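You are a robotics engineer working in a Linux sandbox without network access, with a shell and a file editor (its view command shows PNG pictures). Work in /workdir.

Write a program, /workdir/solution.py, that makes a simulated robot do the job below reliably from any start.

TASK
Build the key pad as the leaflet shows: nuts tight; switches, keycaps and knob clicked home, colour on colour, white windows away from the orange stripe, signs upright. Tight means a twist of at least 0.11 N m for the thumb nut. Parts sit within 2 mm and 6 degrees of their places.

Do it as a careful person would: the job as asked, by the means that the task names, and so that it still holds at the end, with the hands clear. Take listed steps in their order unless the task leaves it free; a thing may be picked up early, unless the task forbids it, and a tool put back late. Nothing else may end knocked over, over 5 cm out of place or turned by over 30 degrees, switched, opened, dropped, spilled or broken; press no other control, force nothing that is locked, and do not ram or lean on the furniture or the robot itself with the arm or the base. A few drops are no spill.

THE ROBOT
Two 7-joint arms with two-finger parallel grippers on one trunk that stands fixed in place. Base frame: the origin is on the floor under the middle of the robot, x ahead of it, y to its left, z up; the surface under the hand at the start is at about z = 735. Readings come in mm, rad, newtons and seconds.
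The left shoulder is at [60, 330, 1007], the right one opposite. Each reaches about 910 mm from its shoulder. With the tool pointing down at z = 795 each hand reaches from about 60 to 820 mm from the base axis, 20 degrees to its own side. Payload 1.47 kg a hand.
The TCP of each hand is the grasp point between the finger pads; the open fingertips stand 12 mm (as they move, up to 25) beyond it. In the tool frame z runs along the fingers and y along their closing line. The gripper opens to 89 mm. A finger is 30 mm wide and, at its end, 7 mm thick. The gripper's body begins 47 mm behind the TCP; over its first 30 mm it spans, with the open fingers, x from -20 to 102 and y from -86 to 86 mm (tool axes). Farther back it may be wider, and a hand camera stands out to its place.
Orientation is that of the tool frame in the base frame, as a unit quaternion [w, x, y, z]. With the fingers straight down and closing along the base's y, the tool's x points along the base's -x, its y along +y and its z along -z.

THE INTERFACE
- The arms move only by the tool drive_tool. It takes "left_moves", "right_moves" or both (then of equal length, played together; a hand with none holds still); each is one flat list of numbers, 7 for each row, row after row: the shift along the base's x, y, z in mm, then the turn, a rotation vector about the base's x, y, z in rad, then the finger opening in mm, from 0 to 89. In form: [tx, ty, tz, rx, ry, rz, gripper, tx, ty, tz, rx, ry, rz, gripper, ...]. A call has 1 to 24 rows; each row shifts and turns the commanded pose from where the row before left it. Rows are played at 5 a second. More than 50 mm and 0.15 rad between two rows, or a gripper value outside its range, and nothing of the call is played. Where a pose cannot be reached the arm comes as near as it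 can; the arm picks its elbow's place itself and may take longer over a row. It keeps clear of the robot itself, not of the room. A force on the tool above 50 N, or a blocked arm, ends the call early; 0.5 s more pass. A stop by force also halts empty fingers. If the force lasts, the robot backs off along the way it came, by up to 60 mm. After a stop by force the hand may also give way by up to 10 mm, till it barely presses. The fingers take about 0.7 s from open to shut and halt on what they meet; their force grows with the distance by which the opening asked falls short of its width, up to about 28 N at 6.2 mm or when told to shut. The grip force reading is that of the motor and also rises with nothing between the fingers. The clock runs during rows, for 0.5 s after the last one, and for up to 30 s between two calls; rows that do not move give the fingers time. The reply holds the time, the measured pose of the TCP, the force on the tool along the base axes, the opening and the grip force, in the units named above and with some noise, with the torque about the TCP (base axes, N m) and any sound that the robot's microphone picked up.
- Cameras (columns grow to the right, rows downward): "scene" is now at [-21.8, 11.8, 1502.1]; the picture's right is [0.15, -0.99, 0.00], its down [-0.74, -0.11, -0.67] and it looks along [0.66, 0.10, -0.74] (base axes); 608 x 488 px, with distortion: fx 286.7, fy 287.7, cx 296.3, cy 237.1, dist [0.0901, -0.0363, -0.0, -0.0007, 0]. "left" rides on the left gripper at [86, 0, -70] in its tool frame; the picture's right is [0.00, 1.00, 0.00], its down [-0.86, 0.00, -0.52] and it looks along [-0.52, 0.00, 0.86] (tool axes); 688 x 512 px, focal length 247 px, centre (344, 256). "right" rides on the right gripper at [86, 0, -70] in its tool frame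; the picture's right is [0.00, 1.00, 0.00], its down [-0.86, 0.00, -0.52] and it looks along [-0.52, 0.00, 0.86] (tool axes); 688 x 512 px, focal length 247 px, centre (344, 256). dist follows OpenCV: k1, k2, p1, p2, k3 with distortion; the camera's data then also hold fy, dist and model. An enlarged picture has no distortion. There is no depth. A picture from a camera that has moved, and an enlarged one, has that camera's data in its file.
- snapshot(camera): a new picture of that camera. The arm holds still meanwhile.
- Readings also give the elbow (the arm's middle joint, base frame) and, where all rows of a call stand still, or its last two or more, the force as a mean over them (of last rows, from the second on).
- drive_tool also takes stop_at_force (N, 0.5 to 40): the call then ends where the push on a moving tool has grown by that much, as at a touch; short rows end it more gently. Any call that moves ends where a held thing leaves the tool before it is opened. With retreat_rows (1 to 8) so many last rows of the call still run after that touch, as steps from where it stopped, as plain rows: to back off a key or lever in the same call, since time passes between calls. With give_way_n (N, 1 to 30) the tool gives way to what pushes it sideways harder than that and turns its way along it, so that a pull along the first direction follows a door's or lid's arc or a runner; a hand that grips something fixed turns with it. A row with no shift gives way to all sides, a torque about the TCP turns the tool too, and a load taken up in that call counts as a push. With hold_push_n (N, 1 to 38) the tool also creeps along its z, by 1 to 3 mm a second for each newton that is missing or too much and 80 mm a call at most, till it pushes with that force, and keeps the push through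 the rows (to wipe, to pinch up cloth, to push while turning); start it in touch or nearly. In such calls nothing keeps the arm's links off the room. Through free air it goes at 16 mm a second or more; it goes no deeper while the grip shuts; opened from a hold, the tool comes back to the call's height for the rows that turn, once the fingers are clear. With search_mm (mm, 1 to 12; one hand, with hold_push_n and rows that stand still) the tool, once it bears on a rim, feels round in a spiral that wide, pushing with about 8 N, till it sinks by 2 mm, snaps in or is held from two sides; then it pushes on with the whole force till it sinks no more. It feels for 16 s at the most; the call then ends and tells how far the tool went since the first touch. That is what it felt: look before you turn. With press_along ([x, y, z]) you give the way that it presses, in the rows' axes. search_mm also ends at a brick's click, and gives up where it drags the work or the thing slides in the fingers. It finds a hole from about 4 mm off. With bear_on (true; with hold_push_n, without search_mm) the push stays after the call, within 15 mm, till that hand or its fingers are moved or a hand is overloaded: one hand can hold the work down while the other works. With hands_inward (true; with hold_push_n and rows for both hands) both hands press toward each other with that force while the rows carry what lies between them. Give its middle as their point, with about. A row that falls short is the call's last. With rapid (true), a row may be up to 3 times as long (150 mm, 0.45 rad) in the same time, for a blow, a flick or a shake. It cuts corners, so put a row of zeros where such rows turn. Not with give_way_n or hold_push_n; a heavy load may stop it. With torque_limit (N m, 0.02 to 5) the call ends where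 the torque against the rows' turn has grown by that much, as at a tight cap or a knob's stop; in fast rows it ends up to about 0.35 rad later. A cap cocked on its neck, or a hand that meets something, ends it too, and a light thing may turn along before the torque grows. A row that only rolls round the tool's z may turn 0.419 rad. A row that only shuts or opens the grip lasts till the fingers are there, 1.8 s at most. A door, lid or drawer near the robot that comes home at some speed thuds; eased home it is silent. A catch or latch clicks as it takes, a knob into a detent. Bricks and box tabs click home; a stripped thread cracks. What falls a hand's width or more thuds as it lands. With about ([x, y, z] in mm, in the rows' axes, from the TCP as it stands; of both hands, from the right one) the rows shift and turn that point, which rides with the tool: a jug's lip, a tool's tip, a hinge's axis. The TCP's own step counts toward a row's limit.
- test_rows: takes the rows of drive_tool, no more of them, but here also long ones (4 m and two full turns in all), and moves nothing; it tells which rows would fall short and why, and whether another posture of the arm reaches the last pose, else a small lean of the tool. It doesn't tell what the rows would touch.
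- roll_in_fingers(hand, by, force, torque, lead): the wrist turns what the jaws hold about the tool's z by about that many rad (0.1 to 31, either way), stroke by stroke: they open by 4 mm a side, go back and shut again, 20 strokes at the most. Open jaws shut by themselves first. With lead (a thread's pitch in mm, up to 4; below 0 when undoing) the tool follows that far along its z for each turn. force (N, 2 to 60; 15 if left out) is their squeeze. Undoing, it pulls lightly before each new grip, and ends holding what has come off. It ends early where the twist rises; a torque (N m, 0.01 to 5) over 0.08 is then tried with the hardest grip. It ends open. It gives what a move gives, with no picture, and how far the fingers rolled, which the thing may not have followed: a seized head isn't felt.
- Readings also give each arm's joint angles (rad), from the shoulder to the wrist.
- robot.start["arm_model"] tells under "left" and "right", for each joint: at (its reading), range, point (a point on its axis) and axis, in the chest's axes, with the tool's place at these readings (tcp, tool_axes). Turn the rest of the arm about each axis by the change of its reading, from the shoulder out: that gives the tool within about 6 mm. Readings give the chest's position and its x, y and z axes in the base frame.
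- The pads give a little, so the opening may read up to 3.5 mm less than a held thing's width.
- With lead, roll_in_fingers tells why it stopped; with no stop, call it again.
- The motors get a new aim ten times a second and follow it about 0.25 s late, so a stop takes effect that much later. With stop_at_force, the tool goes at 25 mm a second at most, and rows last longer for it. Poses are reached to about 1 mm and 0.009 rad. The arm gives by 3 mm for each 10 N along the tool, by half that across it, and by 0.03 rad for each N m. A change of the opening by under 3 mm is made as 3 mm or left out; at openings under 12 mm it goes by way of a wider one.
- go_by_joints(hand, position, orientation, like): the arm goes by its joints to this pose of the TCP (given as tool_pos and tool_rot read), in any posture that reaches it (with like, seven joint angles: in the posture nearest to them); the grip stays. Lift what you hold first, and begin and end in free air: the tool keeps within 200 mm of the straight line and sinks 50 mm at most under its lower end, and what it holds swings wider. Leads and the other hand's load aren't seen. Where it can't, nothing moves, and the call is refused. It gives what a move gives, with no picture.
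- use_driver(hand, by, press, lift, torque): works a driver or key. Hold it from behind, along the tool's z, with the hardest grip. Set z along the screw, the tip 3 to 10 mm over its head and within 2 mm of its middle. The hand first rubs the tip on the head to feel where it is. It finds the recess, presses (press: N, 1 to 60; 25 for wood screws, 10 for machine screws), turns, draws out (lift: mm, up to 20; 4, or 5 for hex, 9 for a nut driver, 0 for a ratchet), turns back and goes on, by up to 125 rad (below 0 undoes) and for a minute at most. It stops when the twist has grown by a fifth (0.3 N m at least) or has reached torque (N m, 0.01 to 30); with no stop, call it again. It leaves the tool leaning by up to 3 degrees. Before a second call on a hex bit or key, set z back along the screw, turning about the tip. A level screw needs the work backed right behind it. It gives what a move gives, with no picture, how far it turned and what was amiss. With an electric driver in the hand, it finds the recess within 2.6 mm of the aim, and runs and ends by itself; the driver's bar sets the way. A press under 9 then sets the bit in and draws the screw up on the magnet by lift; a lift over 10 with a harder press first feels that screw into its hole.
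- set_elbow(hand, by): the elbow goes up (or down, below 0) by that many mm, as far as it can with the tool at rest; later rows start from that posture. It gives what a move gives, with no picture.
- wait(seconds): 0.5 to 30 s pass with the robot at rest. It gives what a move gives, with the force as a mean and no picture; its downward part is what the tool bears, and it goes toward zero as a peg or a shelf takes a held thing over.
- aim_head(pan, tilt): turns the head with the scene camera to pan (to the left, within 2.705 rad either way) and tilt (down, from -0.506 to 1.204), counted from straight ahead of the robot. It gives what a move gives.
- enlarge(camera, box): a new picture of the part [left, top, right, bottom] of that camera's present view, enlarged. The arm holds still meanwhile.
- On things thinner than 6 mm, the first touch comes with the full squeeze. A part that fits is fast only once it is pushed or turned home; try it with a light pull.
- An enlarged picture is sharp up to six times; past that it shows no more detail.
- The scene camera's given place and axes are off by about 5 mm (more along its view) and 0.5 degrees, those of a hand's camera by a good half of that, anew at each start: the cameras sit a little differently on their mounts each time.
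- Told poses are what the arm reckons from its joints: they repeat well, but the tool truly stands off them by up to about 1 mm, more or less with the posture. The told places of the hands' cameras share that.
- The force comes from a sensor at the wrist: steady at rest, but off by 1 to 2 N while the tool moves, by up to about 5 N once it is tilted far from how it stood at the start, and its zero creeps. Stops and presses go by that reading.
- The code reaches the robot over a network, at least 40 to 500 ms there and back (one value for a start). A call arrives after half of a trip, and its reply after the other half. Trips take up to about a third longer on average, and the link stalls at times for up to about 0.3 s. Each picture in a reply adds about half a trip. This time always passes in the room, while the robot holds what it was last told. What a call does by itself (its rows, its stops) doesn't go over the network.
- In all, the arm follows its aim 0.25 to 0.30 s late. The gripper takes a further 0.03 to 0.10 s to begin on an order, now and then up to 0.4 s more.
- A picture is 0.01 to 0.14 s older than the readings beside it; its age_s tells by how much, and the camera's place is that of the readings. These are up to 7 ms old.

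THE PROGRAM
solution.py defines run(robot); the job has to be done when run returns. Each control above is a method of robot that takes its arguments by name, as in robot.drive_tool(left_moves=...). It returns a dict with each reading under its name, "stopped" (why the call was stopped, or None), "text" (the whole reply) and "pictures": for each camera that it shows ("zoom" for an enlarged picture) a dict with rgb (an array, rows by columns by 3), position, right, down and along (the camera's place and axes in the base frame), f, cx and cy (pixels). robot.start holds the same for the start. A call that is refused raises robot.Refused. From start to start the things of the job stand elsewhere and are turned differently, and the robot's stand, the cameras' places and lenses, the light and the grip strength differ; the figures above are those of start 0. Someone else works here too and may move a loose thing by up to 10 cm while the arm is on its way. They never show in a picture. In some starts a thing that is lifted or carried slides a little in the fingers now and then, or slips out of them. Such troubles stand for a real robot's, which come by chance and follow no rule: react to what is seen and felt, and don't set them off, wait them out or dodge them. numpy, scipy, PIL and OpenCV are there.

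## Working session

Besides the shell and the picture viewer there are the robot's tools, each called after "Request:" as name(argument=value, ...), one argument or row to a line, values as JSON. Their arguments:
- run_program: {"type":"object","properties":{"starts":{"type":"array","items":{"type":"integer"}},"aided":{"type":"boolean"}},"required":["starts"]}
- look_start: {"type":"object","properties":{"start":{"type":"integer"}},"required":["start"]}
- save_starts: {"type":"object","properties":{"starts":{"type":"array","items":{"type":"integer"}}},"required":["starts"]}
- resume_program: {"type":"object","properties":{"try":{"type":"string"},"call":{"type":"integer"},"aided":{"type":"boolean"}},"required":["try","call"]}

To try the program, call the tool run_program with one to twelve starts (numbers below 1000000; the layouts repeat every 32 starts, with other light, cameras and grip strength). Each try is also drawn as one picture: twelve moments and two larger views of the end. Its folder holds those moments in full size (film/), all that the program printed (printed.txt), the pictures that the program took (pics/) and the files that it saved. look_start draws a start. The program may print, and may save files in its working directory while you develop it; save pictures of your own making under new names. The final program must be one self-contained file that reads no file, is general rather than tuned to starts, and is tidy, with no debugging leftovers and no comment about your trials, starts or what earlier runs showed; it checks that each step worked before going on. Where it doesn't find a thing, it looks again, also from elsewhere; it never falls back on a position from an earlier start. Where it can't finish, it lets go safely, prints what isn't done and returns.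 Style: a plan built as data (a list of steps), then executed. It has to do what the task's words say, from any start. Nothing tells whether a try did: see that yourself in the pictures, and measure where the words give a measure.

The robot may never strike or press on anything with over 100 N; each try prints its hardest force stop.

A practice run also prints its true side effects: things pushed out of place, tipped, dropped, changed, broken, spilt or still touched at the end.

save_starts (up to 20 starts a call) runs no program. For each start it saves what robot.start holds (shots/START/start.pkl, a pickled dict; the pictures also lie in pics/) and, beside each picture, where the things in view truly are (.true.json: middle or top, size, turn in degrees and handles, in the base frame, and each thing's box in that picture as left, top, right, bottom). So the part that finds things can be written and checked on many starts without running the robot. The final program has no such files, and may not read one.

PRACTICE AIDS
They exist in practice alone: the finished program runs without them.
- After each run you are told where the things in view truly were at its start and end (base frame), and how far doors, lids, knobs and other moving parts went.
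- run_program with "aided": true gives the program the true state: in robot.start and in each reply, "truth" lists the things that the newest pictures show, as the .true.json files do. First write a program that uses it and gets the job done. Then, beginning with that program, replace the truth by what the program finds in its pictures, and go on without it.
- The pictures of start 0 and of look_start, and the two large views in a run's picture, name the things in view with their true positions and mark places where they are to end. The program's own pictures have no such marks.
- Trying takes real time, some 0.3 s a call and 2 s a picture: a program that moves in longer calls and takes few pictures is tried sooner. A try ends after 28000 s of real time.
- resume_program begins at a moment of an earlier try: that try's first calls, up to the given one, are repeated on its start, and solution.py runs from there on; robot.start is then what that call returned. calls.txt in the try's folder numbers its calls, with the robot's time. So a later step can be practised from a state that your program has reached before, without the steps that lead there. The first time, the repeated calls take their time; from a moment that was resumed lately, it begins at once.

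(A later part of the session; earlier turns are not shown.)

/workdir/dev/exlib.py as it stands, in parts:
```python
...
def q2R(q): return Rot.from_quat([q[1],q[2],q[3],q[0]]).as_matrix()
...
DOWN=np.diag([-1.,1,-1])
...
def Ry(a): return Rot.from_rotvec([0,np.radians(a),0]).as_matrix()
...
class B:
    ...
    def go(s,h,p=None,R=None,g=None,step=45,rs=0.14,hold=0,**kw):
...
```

View /workdir/runs/003_start0/film.png

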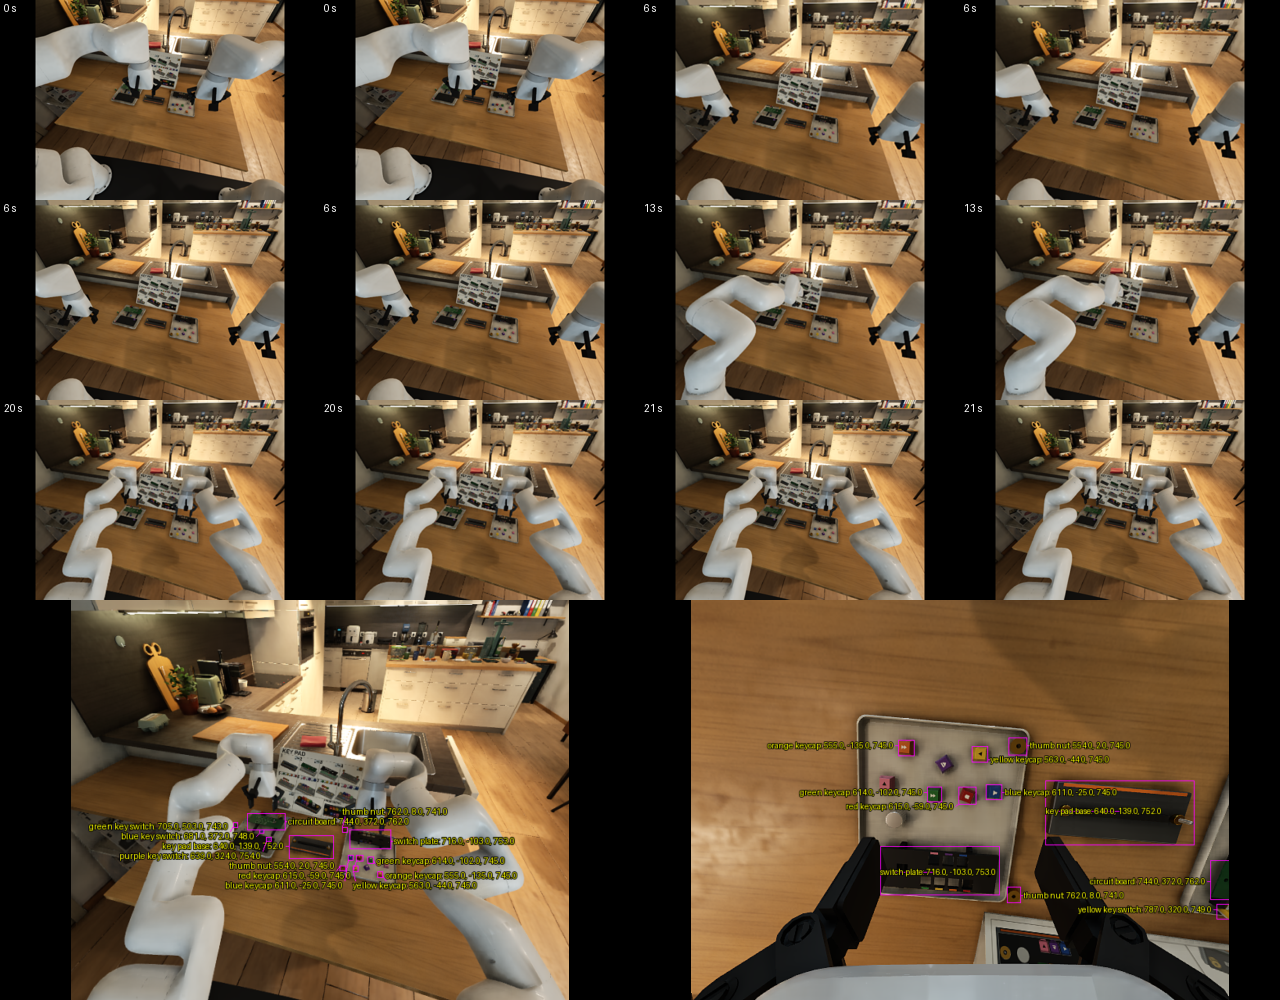

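View /workdir/runs/003_start0/pics/006_zoom.png

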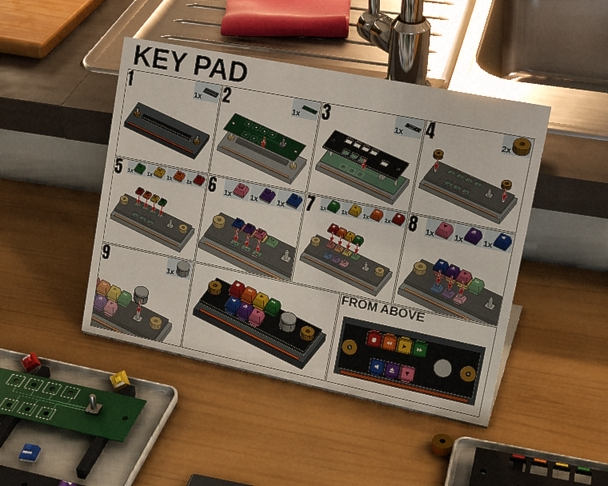

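View /workdir/runs/003_start0/pics/011_left.png

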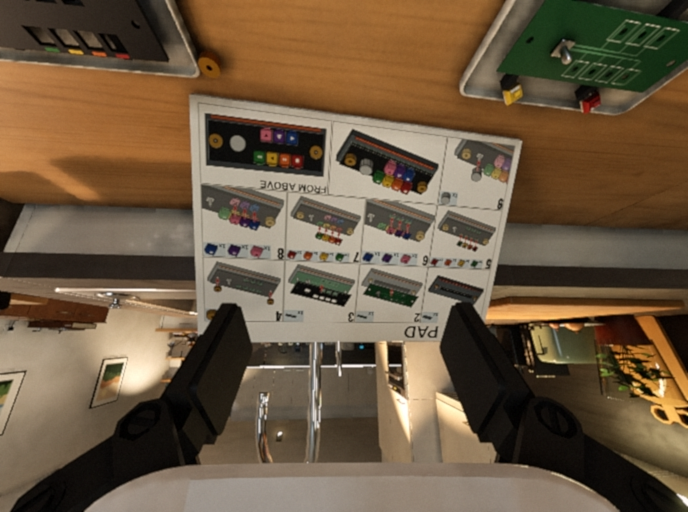

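View /workdir/runs/003_start0/pics/015_left.png

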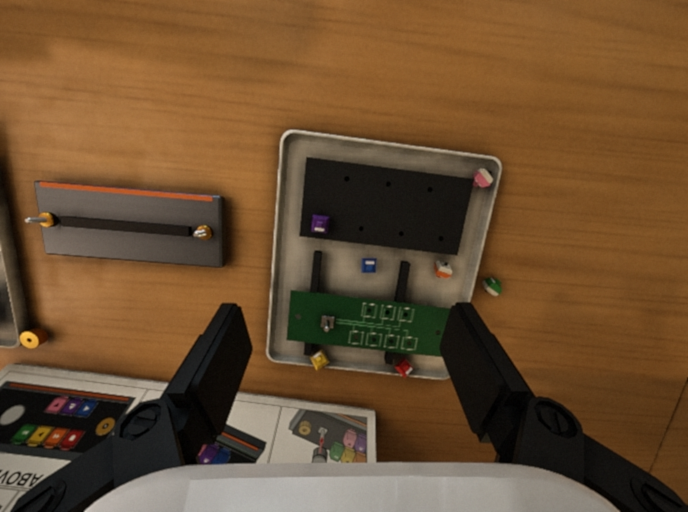

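```bash
cd /workdir; cat >> dev/exlib.py <<'E'
def proj(c,P):
    d=np.array(P,float)-c['position']; z=d@c['along']
    return np.stack([c['cx']+c['f']*(d@c['right'])/z, c['cy']+c['f']*(d@c['down'])/z],-1)
def handcam(b,h):
    R=q2R(b.last[h+'_tool_rot']); p=np.array(b.last[h+'_tool_pos'])
    return dict(position=p+R@[86,0,-70],right=R@[0,1,0],down=R@[-.8565,0,-.5162],along=R@[-.5162,0,.8565],f=247.4,cx=344,cy=256)
def zoom(b,h,P,k,name=None):
    u,v=proj(handcam(b,h),P); w,hh=344/k,256/k
    u=np.clip(u,w,688-w); v=np.clip(v,hh,512-hh)
    o=b.r.enlarge(camera=h,box=[float(u-w),float(v-hh),float(u+w),float(v+hh)])
    z=o['pictures']['zoom']
    if name: cv2.imwrite(name+'.png',z['rgb'][...,::-1]); pickle.dump(z,open(name+'.pkl','wb'))
    return z
E
cat > dev/ex2.py <<'E'
def run(robot):
    b=B(robot)
    b.go('right',[350,-300,1050])
    b.go('left',[690,139,980],Ry(-25)@DOWN)
    for i,box in enumerate([[190,90,360,215],[310,110,480,235],[370,130,540,255],[180,180,350,305],[280,180,450,305],[360,190,530,315]]):
        pass
    o=robot.snapshot(camera='left')
    c=o['pictures']['left']
    for i,(u,v) in enumerate([(260,190),(380,190),(470,200),(250,290),(350,290),(450,290)]):
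        z=robot.enlarge(camera='left',box=[u-80,v-60,u+80,v+60])['pictures']['zoom']
        cv2.imwrite(f'leaf{i}.png',z['rgb'][::-1,::-1,::-1])
    b.go('left',[640,139,850],Ry(10)@DOWN)
    zoom(b,'left',[640,139,752],1.6,'base')
    zoom(b,'left',[646,213,760],6,'stud')
    b.go('left',[690,380,850],Ry(10)@DOWN)
    zoom(b,'left',[690,380,750],1,'trayL')
    zoom(b,'left',[744,372,752],2,'board')
    zoom(b,'left',[681,372,748],6,'blue')
    zoom(b,'left',[686,448,746],6,'orange')
    zoom(b,'left',[639,324,754],6,'purple')
    zoom(b,'left',[787,320,749],6,'yellow')
    b.go('right',[620,-70,850],Ry(10)@DOWN)
    zoom(b,'right',[620,-70,750],1,'trayR')
    zoom(b,'right',[716,-103,753],2,'plate')
    zoom(b,'right',[590,-50,745],3,'caps1')
    zoom(b,'right',[610,-130,745],3,'caps2')
E
cat dev/exlib.py dev/ex2.py > solution.py
```

```text
(no output)
```

Request:
run_program(
  starts=[0],
  aided=true,
)

```text
start 0: the program ran to its end; ended at 17 s after 24 calls; force stops 0; side effects: none; picture: runs/004_start0/film.png
truly, at the start (base frame, mm): key pad base middle [640.0, 139.0, 752.0], turned -95.0 degrees; circuit board middle [744.0, 372.0, 762.0], turned -97.0 degrees; switch plate middle [716.0, -103.0, 753.0], turned -95.0 degrees; thumb nut middle [762.0, 8.0, 741.0], turned -156.0 degrees; thumb nut middle [554.0, 2.0, 745.0], turned 5.0 degrees; red key switch middle [797.0, 413.0, 748.0], turned -55.0 degrees; red keycap middle [615.0, -59.0, 745.0], turned -22.0 degrees; orange key switch middle [686.0, 448.0, 746.0], turned 70.0 degrees; orange keycap middle [555.0, -135.0, 745.0], turned -95.0 degrees; yellow key switch middle [787.0, 320.0, 749.0], turned 115.0 degrees; yellow keycap middle [563.0, -44.0, 745.0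], turned -95.0 degrees; green key switch middle [705.0, 503.0, 743.0], turned 145.0 degrees; green keycap middle [614.0, -102.0, 745.0], turned 87.0 degrees; blue key switch middle [681.0, 372.0, 748.0], turned 89.0 degrees; blue keycap middle [611.0, -25.0, 745.0], turned -95.0 degrees; purple key switch middle [639.0, 324.0, 754.0], turned -97.0 degrees
truly, at the end (base frame, mm): key pad base middle [640.0, 139.0, 752.0], turned -95.0 degrees; circuit board middle [744.0, 372.0, 762.0], turned -97.0 degrees; switch plate middle [716.0, -103.0, 753.0], turned -95.0 degrees; thumb nut middle [762.0, 8.0, 741.0], turned -156.0 degrees; thumb nut middle [554.0, 2.0, 745.0], turned 5.0 degrees; red key switch middle [797.0, 413.0, 748.0], turned -55.0 degrees; red keycap middle [615.0, -59.0, 745.0], turned -22.0 degrees; orange key switch middle [686.0, 448.0, 746.0], turned 70.0 degrees; orange keycap middle [555.0, -135.0, 745.0], turned -95.0 degrees; yellow key switch middle [787.0, 320.0, 749.0], turned 115.0 degrees; yellow keycap middle [563.0, -44.0, 745.0], turned -95.0 degrees; green keycap middle [614.0, -102.0, 745.0], turned 87.0 degrees; blue key switch middle [681.0, 372.0, 748.0], turned 89.0 degrees; blue keycap middle [611.0, -25.0, 745.0], turned -95.0 degrees; purple key switch middle [639.0, 324.0, 754.0], turned -97.0 degrees; purple keycap middle [575.0, -88.0, 745.0], turned 32.0 degrees
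```

```bash
cd /workdir; ls runs/004_start0; cat > dev/mont.py <<'E'
import sys,cv2,numpy as np
out=sys.argv[1]; cols=int(sys.argv[2]); sc=float(sys.argv[3]); fs=sys.argv[4:]
ims=[cv2.imread(f) for f in fs]
H=max(i.shape[0] for i in ims); W=max(i.shape[1] for i in ims)
rows=(len(ims)+cols-1)//cols
M=np.zeros((rows*H,cols*W,3),np.uint8)
for k,i in enumerate(ims):
    i=i.copy(); cv2.putText(i,fs[k].split('/')[-1][:-4],(4,int(16/sc)),0,0.5/sc,(0,255,255),max(1,int(1/sc)))
    M[k//cols*H:k//cols*H+i.shape[0],k%cols*W:k%cols*W+i.shape[1]]=i
cv2.imwrite(out,cv2.resize(M,None,fx=sc,fy=sc,interpolation=cv2.INTER_AREA if sc<1 else cv2.INTER_CUBIC))
E
cd runs/004_start0; python3 ../../dev/mont.py /tmp/a.png 3 0.9 leaf5.png leaf4.png leaf3.png leaf2.png leaf1.png leaf0.png;  python3 ../../dev/mont.py /tmp/b.png 2 1 base.png stud.png board.png plate.png; python3 ../../dev/mont.py /tmp/c.png 2 1 blue.png orange.png purple.png yellow.png; python3 ../../dev/mont.py /tmp/d.png 2 1 trayL.png trayR.png caps1.png caps2.png
```

```text
base.pkl
base.png
blue.pkl
blue.png
board.pkl
board.png
calls.txt
caps1.pkl
caps1.png
caps2.pkl
caps2.png
film
film.png
leaf0.png
leaf1.png
leaf2.png
leaf3.png
leaf4.png
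leaf5.png
orange.pkl
orange.png
pics
plate.pkl
plate.png
printed.txt
purple.pkl
purple.png
solution.py
stud.pkl
stud.png
trayL.pkl
trayL.png
trayR.pkl
trayR.png
yellow.pkl
yellow.png
```

View /tmp/a.png

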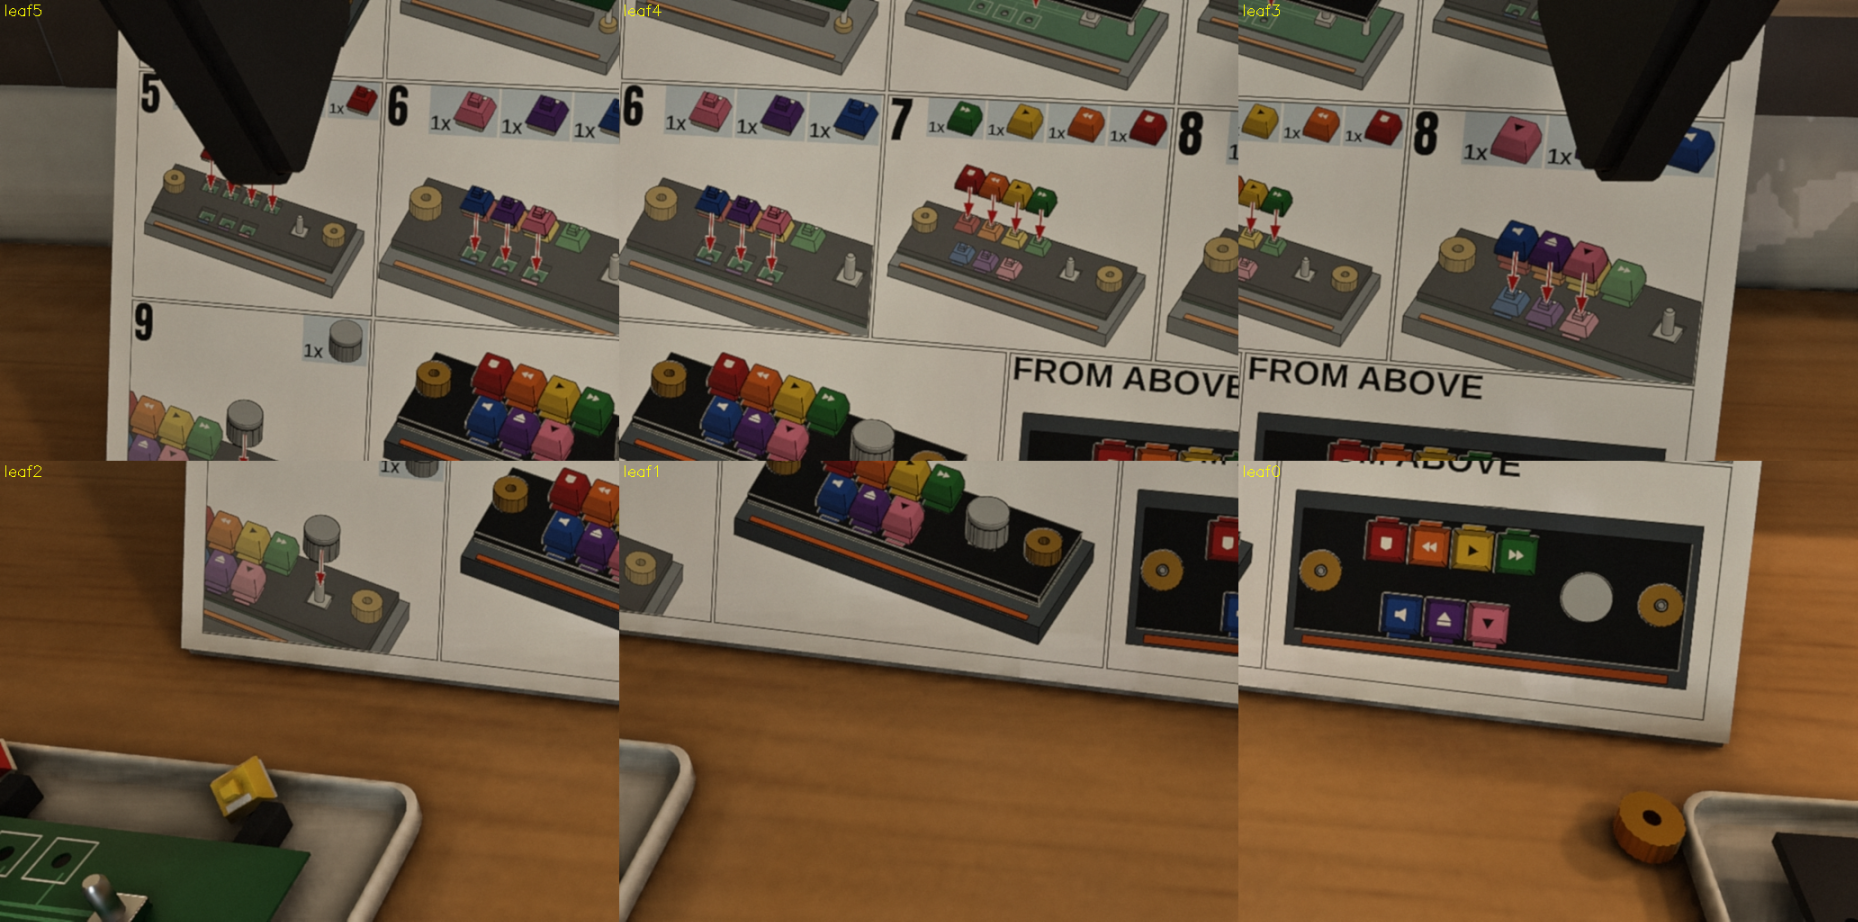

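View /tmp/b.png

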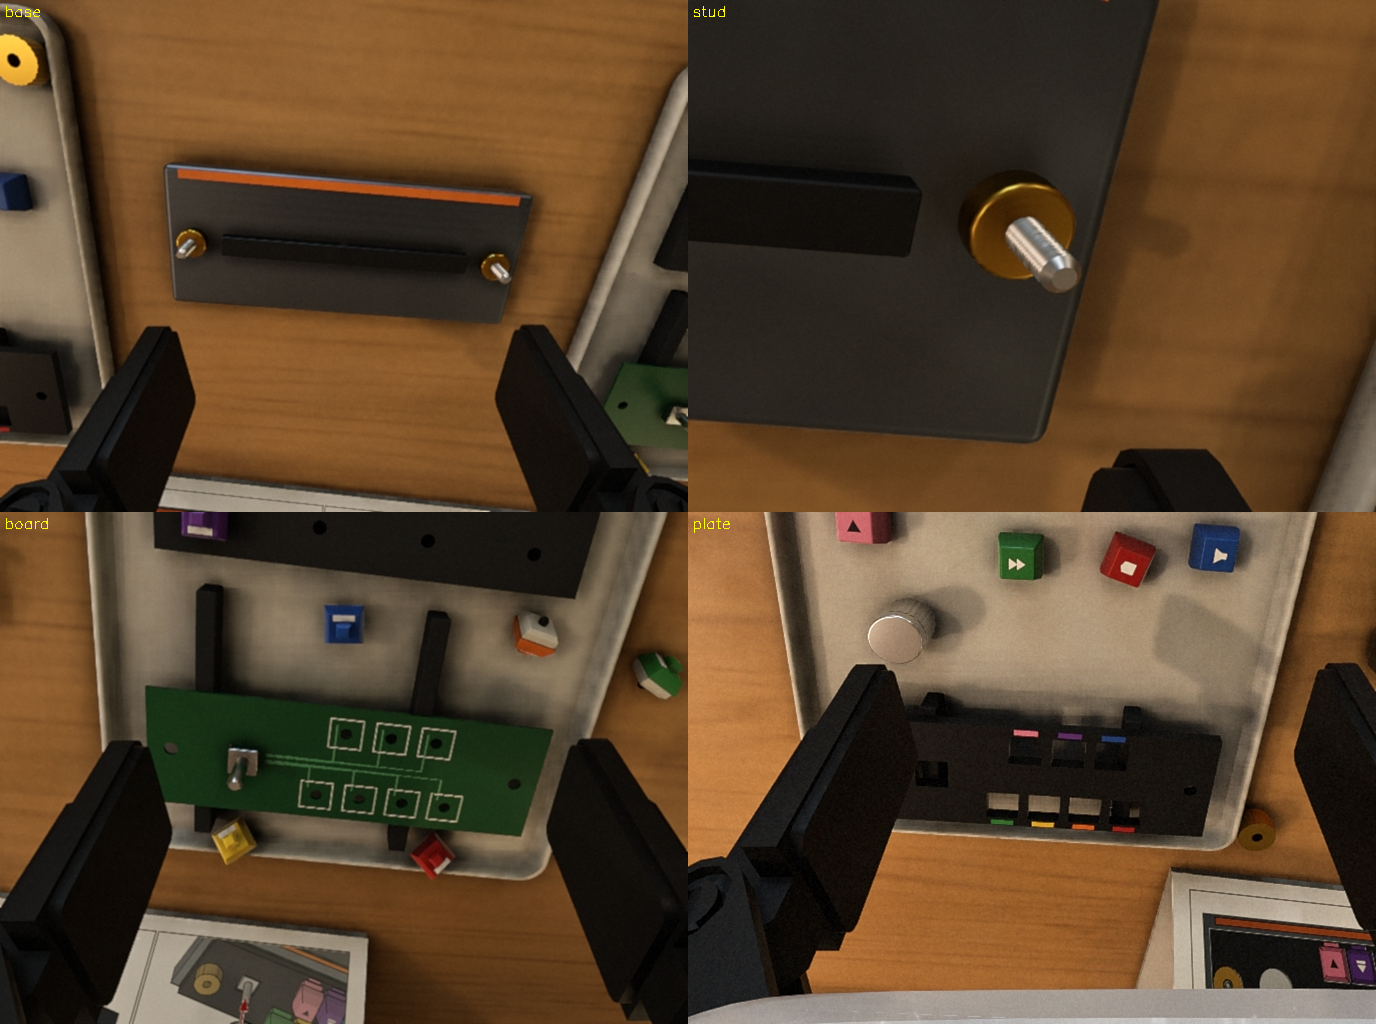

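View /tmp/c.png

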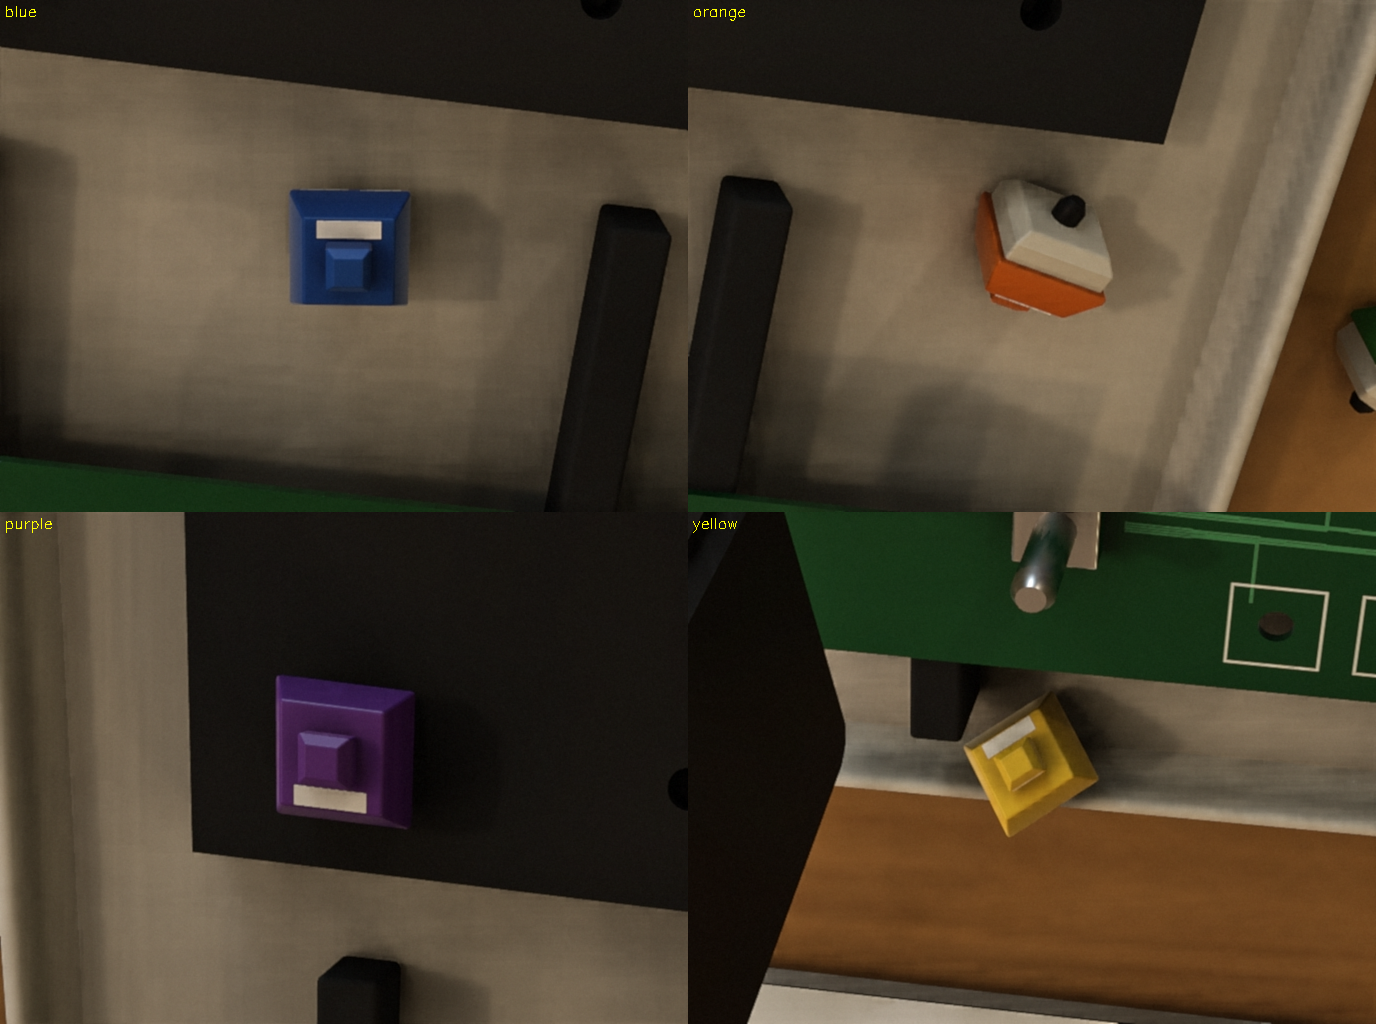

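View /tmp/d.png

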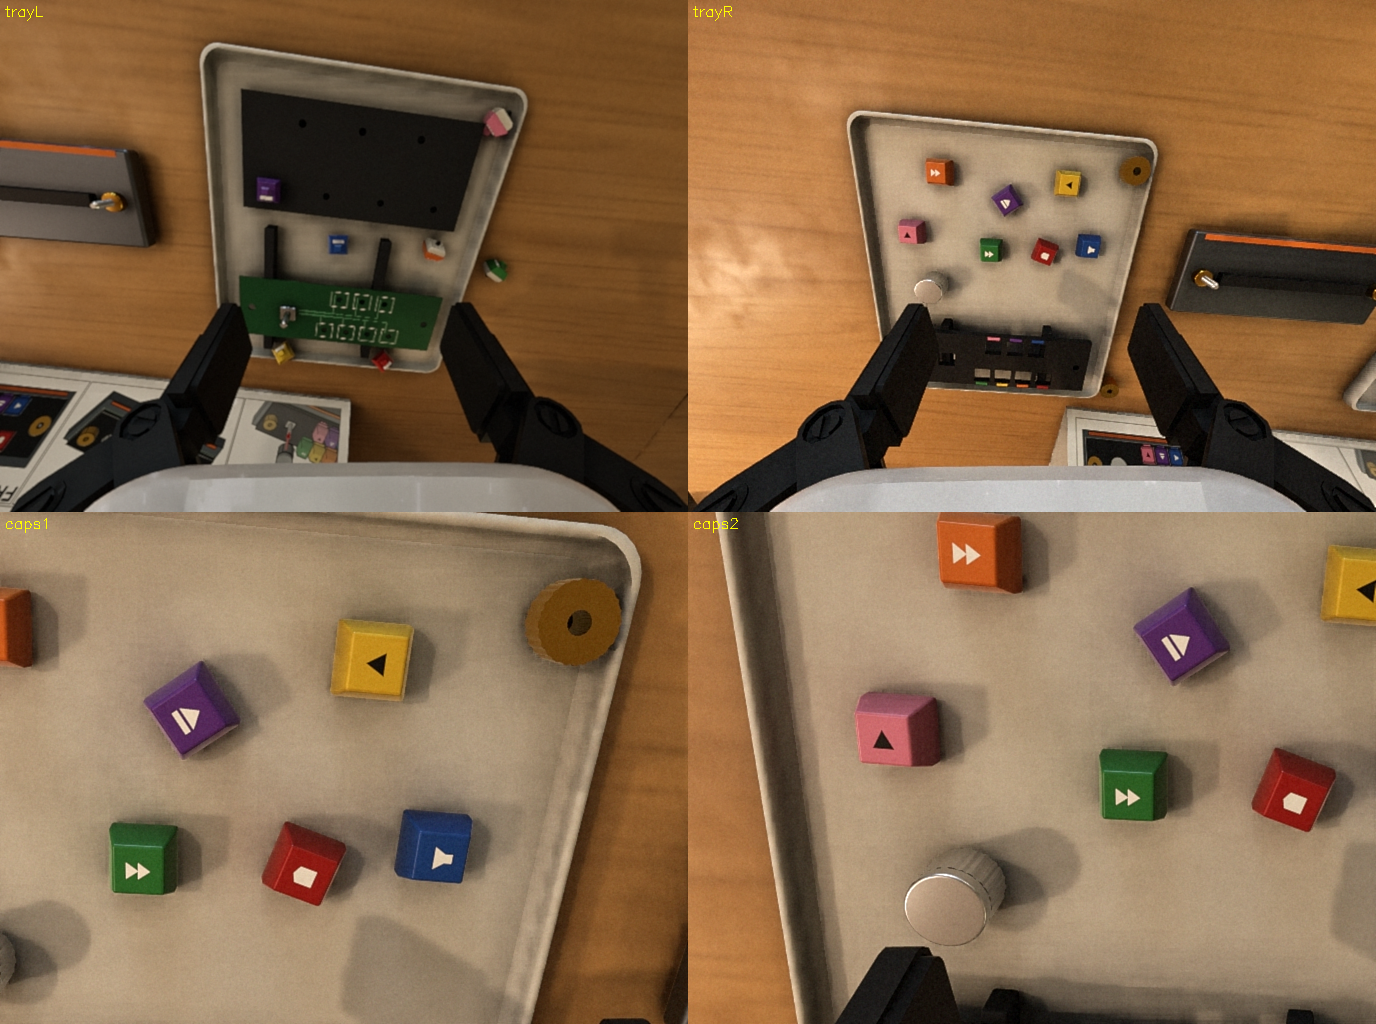

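```bash
cd /workdir; cat > /tmp/t.py <<'E'
import json,numpy as np,pickle
for s in range(16):
    d={}
    for c in ('scene','left','right'):
        for t in json.load(open(f'shots/{s}/pics/000_{c}.true.json'))['things']:
            d[(t['name'],tuple(t['centre']))]=t
    L=lambda c:int(np.hypot(c[0]-60,c[1]-330)); R=lambda c:int(np.hypot(c[0]-60,c[1]+330))
    T=list(d.values())
    b=[t for t in T if t['name']=='key pad base'][0]
    a=np.radians(b['yaw']); e=np.array(b['centre'][:2])+76*np.array([np.cos(a),np.sin(a)])
    print(s,'base',b['centre'][:2],b['yaw'],'L',L(b['centre']),'farstud',L(e),R(e),'| board',[(t['yaw'],t['tilt'],L(t['centre'])) for t in T if t['name']=='circuit board'],'plate',[(t['yaw'],t['tilt'],L(t['centre']),R(t['centre'])) for t in T if t['name']=='switch plate'],'nuts',[(t['tilt'],L(t['centre']),R(t['centre'])) for t in T if 'nut' in t['name']])
    print('    sw',[(t['tilt'],L(t['centre'])) for t in T if 'key switch' in t['name']],'caps',[(t['tilt'],L(t['centre']),R(t['centre'])) for t in T if 'keycap' in t['name']], b['foot_top_z'])
    st=pickle.load(open(f'shots/{s}/start.pkl','rb')); print('    f',[ (round(p['f']),p['rgb'].shape[:2],'dist' in p) for p in st['pictures'].values()], st['arm_model']['left']['point'][0], st['chest position'])
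E
python3 /tmp/t.py; python3 - <<'E'
import cv2,numpy as np
ims=[]
for s in range(16):
    i=cv2.imread(f'/workdir/shots/{s}/pics/000_left.png')[120:420,100:620]
    ims.append(cv2.resize(i,(468,270)))
cv2.imwrite('/tmp/a.png',np.vstack([np.hstack(ims[k*4:k*4+4]) for k in range(4)]))
E
```

```text
0 base [640.0, 139.0] -95.0 L 610 farstud 632 695 | board [(-97.0, 0, 685)] plate [(-95.0, 0, 786, 694)] nuts [(0, 772, 779), (0, 592, 595)]
    sw [(32, 741), (110, 637), (41, 727), (73, 667), (0, 622), (0, 579)] caps [(0, 677, 617), (0, 679, 532), (0, 626, 578), (0, 702, 599), (0, 655, 629)] [735.0, 769.0]
    f [(287, (488, 608), True), (247, (512, 688), False), (247, (512, 688), False)] [60.0, 330.0, 0.0] [-0.1, -0.1, 1007.1]
1 base [601.0, 208.0] -86.0 L 554 farstud 581 715 | board [(94.0, 3, 634)] plate [(-86.0, 0, 740, 721)] nuts [(0, 649, 688), (0, 675, 666)]
    sw [(45, 447), (135, 566), (0, 524), (0, 573), (73, 470), (110, 691)] caps [(0, 662, 608), (0, 640, 499), (0, 566, 581), (0, 645, 554), (0, 608, 652)] [735.0, 769.0]
    f [(296, (488, 608), True), (247, (512, 688), False), (247, (512, 688), False)] [60.0, 330.0, 0.0] [-0.1, 0.2, 1006.9]
2 base [723.0, 153.0] -94.0 L 686 farstud 704 773 | board [(-94.0, 0, 765)] plate [(-94.0, 0, 853, 781)] nuts [(0, 756, 754), (0, 724, 692)]
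    sw [(110, 711), (135, 521), (110, 548), (1, 639), (73, 594), (73, 847)] caps [(0, 681, 593), (0, 737, 617), (0, 690, 659), (0, 765, 669), (0, 670, 677)] [735.0, 769.0]
    f [(253, (488, 608), True), (247, (512, 688), False), (247, (512, 688), False)] [60.0, 330.0, 0.0] [0.0, -0.0, 1007.0]
3 base [615.0, 252.0] -88.0 L 560 farstud 578 753 | board [(-88.0, 0, 652)] plate [(-88.0, 0, 727, 744)] nuts [(0, 638, 719), (0, 556, 657)]
    sw [(53, 485), (97, 576), (40, 473), (110, 711), (110, 492), (0, 545)] caps [(0, 618, 658), (0, 548, 564), (0, 566, 633), (0, 601, 572), (0, 587, 689)] [735.0, 769.0]
    f [(303, (488, 608), True), (247, (512, 688), False), (247, (512, 688), False)] [60.0, 330.0, 0.0] [-0.0, 0.1, 1007.1]
4 base [609.0, 253.0] -78.0 L 554 farstud 584 760 | board [(-78.0, 0, 607)] plate [(-78.0, 0, 750, 788)] nuts [(0, 705, 840), (0, 824, 768)]
    sw [(0, 546), (110, 707), (110, 408), (110, 563), (96, 475), (0, 544)] caps [(0, 588, 594), (0, 658, 623), (0, 626, 700), (0, 693, 551), (0, 706, 718)] [735.0, 769.0]
    f [(254, (488, 608), True), (247, (512, 688), False), (247, (512, 688), False)] [60.0, 330.0, 0.0] [0.2, -0.1, 1007.1]
5 base [690.0, 148.0] -86.0 L 655 farstud 685 751 | board [(-88.0, 0, 698)] plate [(-86.0, 0, 847, 781)] nuts [(0, 734, 718), (0, 783, 722)]
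    sw [(110, 505), (110, 778), (110, 737), (180, 492), (110, 631), (1, 566)] caps [(0, 741, 681), (0, 829, 674), (0, 690, 647), (0, 769, 668), (0, 656, 653)] [735.0, 769.0]
    f [(260, (488, 608), True), (247, (512, 688), False), (247, (512, 688), False)] [60.0, 330.0, 0.0] [0.0, -0.1, 1007.1]
6 base [694.0, 148.0] -96.0 L 659 farstud 676 744 | board [(-6.0, 21, 617)] plate [(-95.0, 0, 818, 737)] nuts [(0, 730, 707), (0, 763, 657)]
    sw [(110, 832), (110, 711), (0, 573), (0, 782), (134, 576), (0, 728)] caps [(0, 708, 646), (0, 719, 546), (0, 641, 639), (0, 732, 625), (0, 687, 670)] [735.0, 769.0]
    f [(292, (488, 608), True), (247, (512, 688), False), (247, (512, 688), False)] [60.0, 330.0, 0.0] [0.0, 0.1, 1006.9]
7 base [694.0, 143.0] -99.0 L 661 farstud 675 738 | board [(-99.0, 0, 755)] plate [(-99.0, 0, 817, 728)] nuts [(0, 734, 720), (0, 750, 677)]
    sw [(110, 555), (0, 699), (110, 595), (0, 708), (73, 632), (47, 680)] caps [(0, 693, 642), (0, 705, 557), (0, 654, 619), (0, 655, 529), (0, 666, 665)] [735.0, 769.0]
    f [(249, (488, 608), True), (247, (512, 688), False), (247, (512, 688), False)] [60.0, 330.0, 0.0] [0.0, 0.1, 1006.9]
8 base [631.0, 138.0] -95.0 L 602 farstud 624 687 | board [(127.0, 3, 707)] plate [(-95.0, 0, 781, 686)] nuts [(0, 724, 734), (0, 715, 632)]
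    sw [(45, 518), (110, 711), (0, 583), (0, 683), (135, 580), (0, 573)] caps [(0, 672, 597), (0, 678, 510), (0, 588, 572), (0, 706, 547), (0, 649, 621)] [735.0, 769.0]
    f [(257, (488, 608), True), (247, (512, 688), False), (247, (512, 688), False)] [60.0, 330.0, 0.0] [0.0, -0.2, 1007.0]
9 base [592.0, 129.0] -86.0 L 568 farstud 604 659 | board [(-86.0, 0, 601)] plate [(-86.0, 0, 774, 686)] nuts [(0, 687, 665), (0, 739, 623)]
    sw [(0, 547), (53, 433), (110, 506), (135, 412), (110, 403), (110, 405)] caps [(0, 674, 587), (0, 690, 522), (0, 625, 554), (0, 706, 573), (0, 784, 601)] [735.0, 769.0]
    f [(260, (488, 608), True), (247, (512, 688), False), (247, (512, 688), False)] [60.0, 330.0, 0.0] [0.1, 0.0, 1007.1]
10 base [661.0, 53.0] -100.0 L 661 farstud 685 663 | board [(-100.0, 0, 729)] plate [(-100.0, 0, 839, 667)] nuts [(0, 658, 573), (0, 861, 587)]
    sw [(0, 657), (3, 561), (110, 656), (110, 684), (45, 565), (62, 629)] caps [(0, 730, 575), (0, 766, 528), (0, 679, 548), (0, 755, 555), (0, 706, 701)] [735.0, 769.0]
    f [(252, (488, 608), True), (247, (512, 688), False), (247, (512, 688), False)] [60.0, 330.0, 0.0] [-0.2, 0.1, 1007.0]
11 base [631.0, 118.0] -94.0 L 609 farstud 634 677 | board [(-94.0, 0, 673)] plate [(-94.0, 0, 792, 681)] nuts [(0, 702, 649), (0, 796, 596)]
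    sw [(0, 623), (0, 587), (110, 569), (110, 464), (0, 623), (0, 631)] caps [(0, 704, 599), (0, 680, 457), (0, 731, 646), (0, 712, 570), (0, 613, 577)] [735.0, 769.0]
    f [(260, (488, 608), True), (247, (512, 688), False), (247, (512, 688), False)] [60.0, 330.0, 0.0] [-0.0, 0.1, 1006.9]
12 base [633.0, 143.0] -94.0 L 602 farstud 625 692 | board [(-94.0, 0, 676)] plate [(-94.0, 0, 779, 692)] nuts [(0, 625, 628), (0, 692, 643)]
    sw [(0, 576), (63, 519), (110, 562), (0, 629), (110, 704)] caps [(0, 646, 542), (0, 674, 529), (0, 621, 575), (0, 682, 581), (0, 759, 581), (0, 695, 508)] [735.0, 769.0]
    f [(250, (488, 608), True), (247, (512, 688), False), (247, (512, 688), False)] [60.0, 330.0, 0.0] [-0.1, -0.0, 1007.2]
13 base [628.0, 121.0] -91.0 L 605 farstud 634 679 | board [(-91.0, 0, 655)] plate [(-91.0, 0, 797, 696)] nuts [(0, 705, 673), (0, 720, 634)]
    sw [(110, 446), (110, 570), (110, 701), (110, 484), (110, 602), (0, 598)] caps [(0, 644, 555), (0, 701, 531), (0, 603, 576), (0, 721, 582), (0, 666, 620)] [735.0, 769.0]
    f [(305, (488, 608), True), (247, (512, 688), False), (247, (512, 688), False)] [60.0, 330.0, 0.0] [-0.0, 0.0, 1006.9]
14 base [580.0, 59.0] -92.0 L 586 farstud 622 604 | board [(-92.0, 0, 613)] plate [(-92.0, 0, 793, 627)] nuts [(0, 701, 586), (0, 672, 553)]
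    sw [(110, 704), (28, 448), (0, 549), (0, 546), (58, 451), (110, 427)] caps [(0, 656, 495), (0, 699, 457), (0, 588, 474), (0, 683, 415), (0, 628, 531)] [735.0, 769.0]
    f [(259, (488, 608), True), (247, (512, 688), False), (247, (512, 688), False)] [60.0, 330.0, 0.0] [-0.1, -0.2, 1007.0]
15 base [644.0, 138.0] -81.0 L 614 farstud 652 713 | board [(151.0, 0, 664)] plate [(-81.0, 0, 824, 757)] nuts [(0, 731, 707), (0, 775, 703)]
    sw [(0, 684), (0, 644), (32, 475), (28, 466), (1, 528), (70, 493)] caps [(0, 723, 652), (0, 740, 593), (0, 648, 626), (0, 770, 662), (0, 694, 665)] [735.0, 769.0]
    f [(249, (488, 608), True), (247, (512, 688), False), (247, (512, 688), False)] [60.0, 330.0, 0.0] [0.1, -0.2, 1006.9]
```

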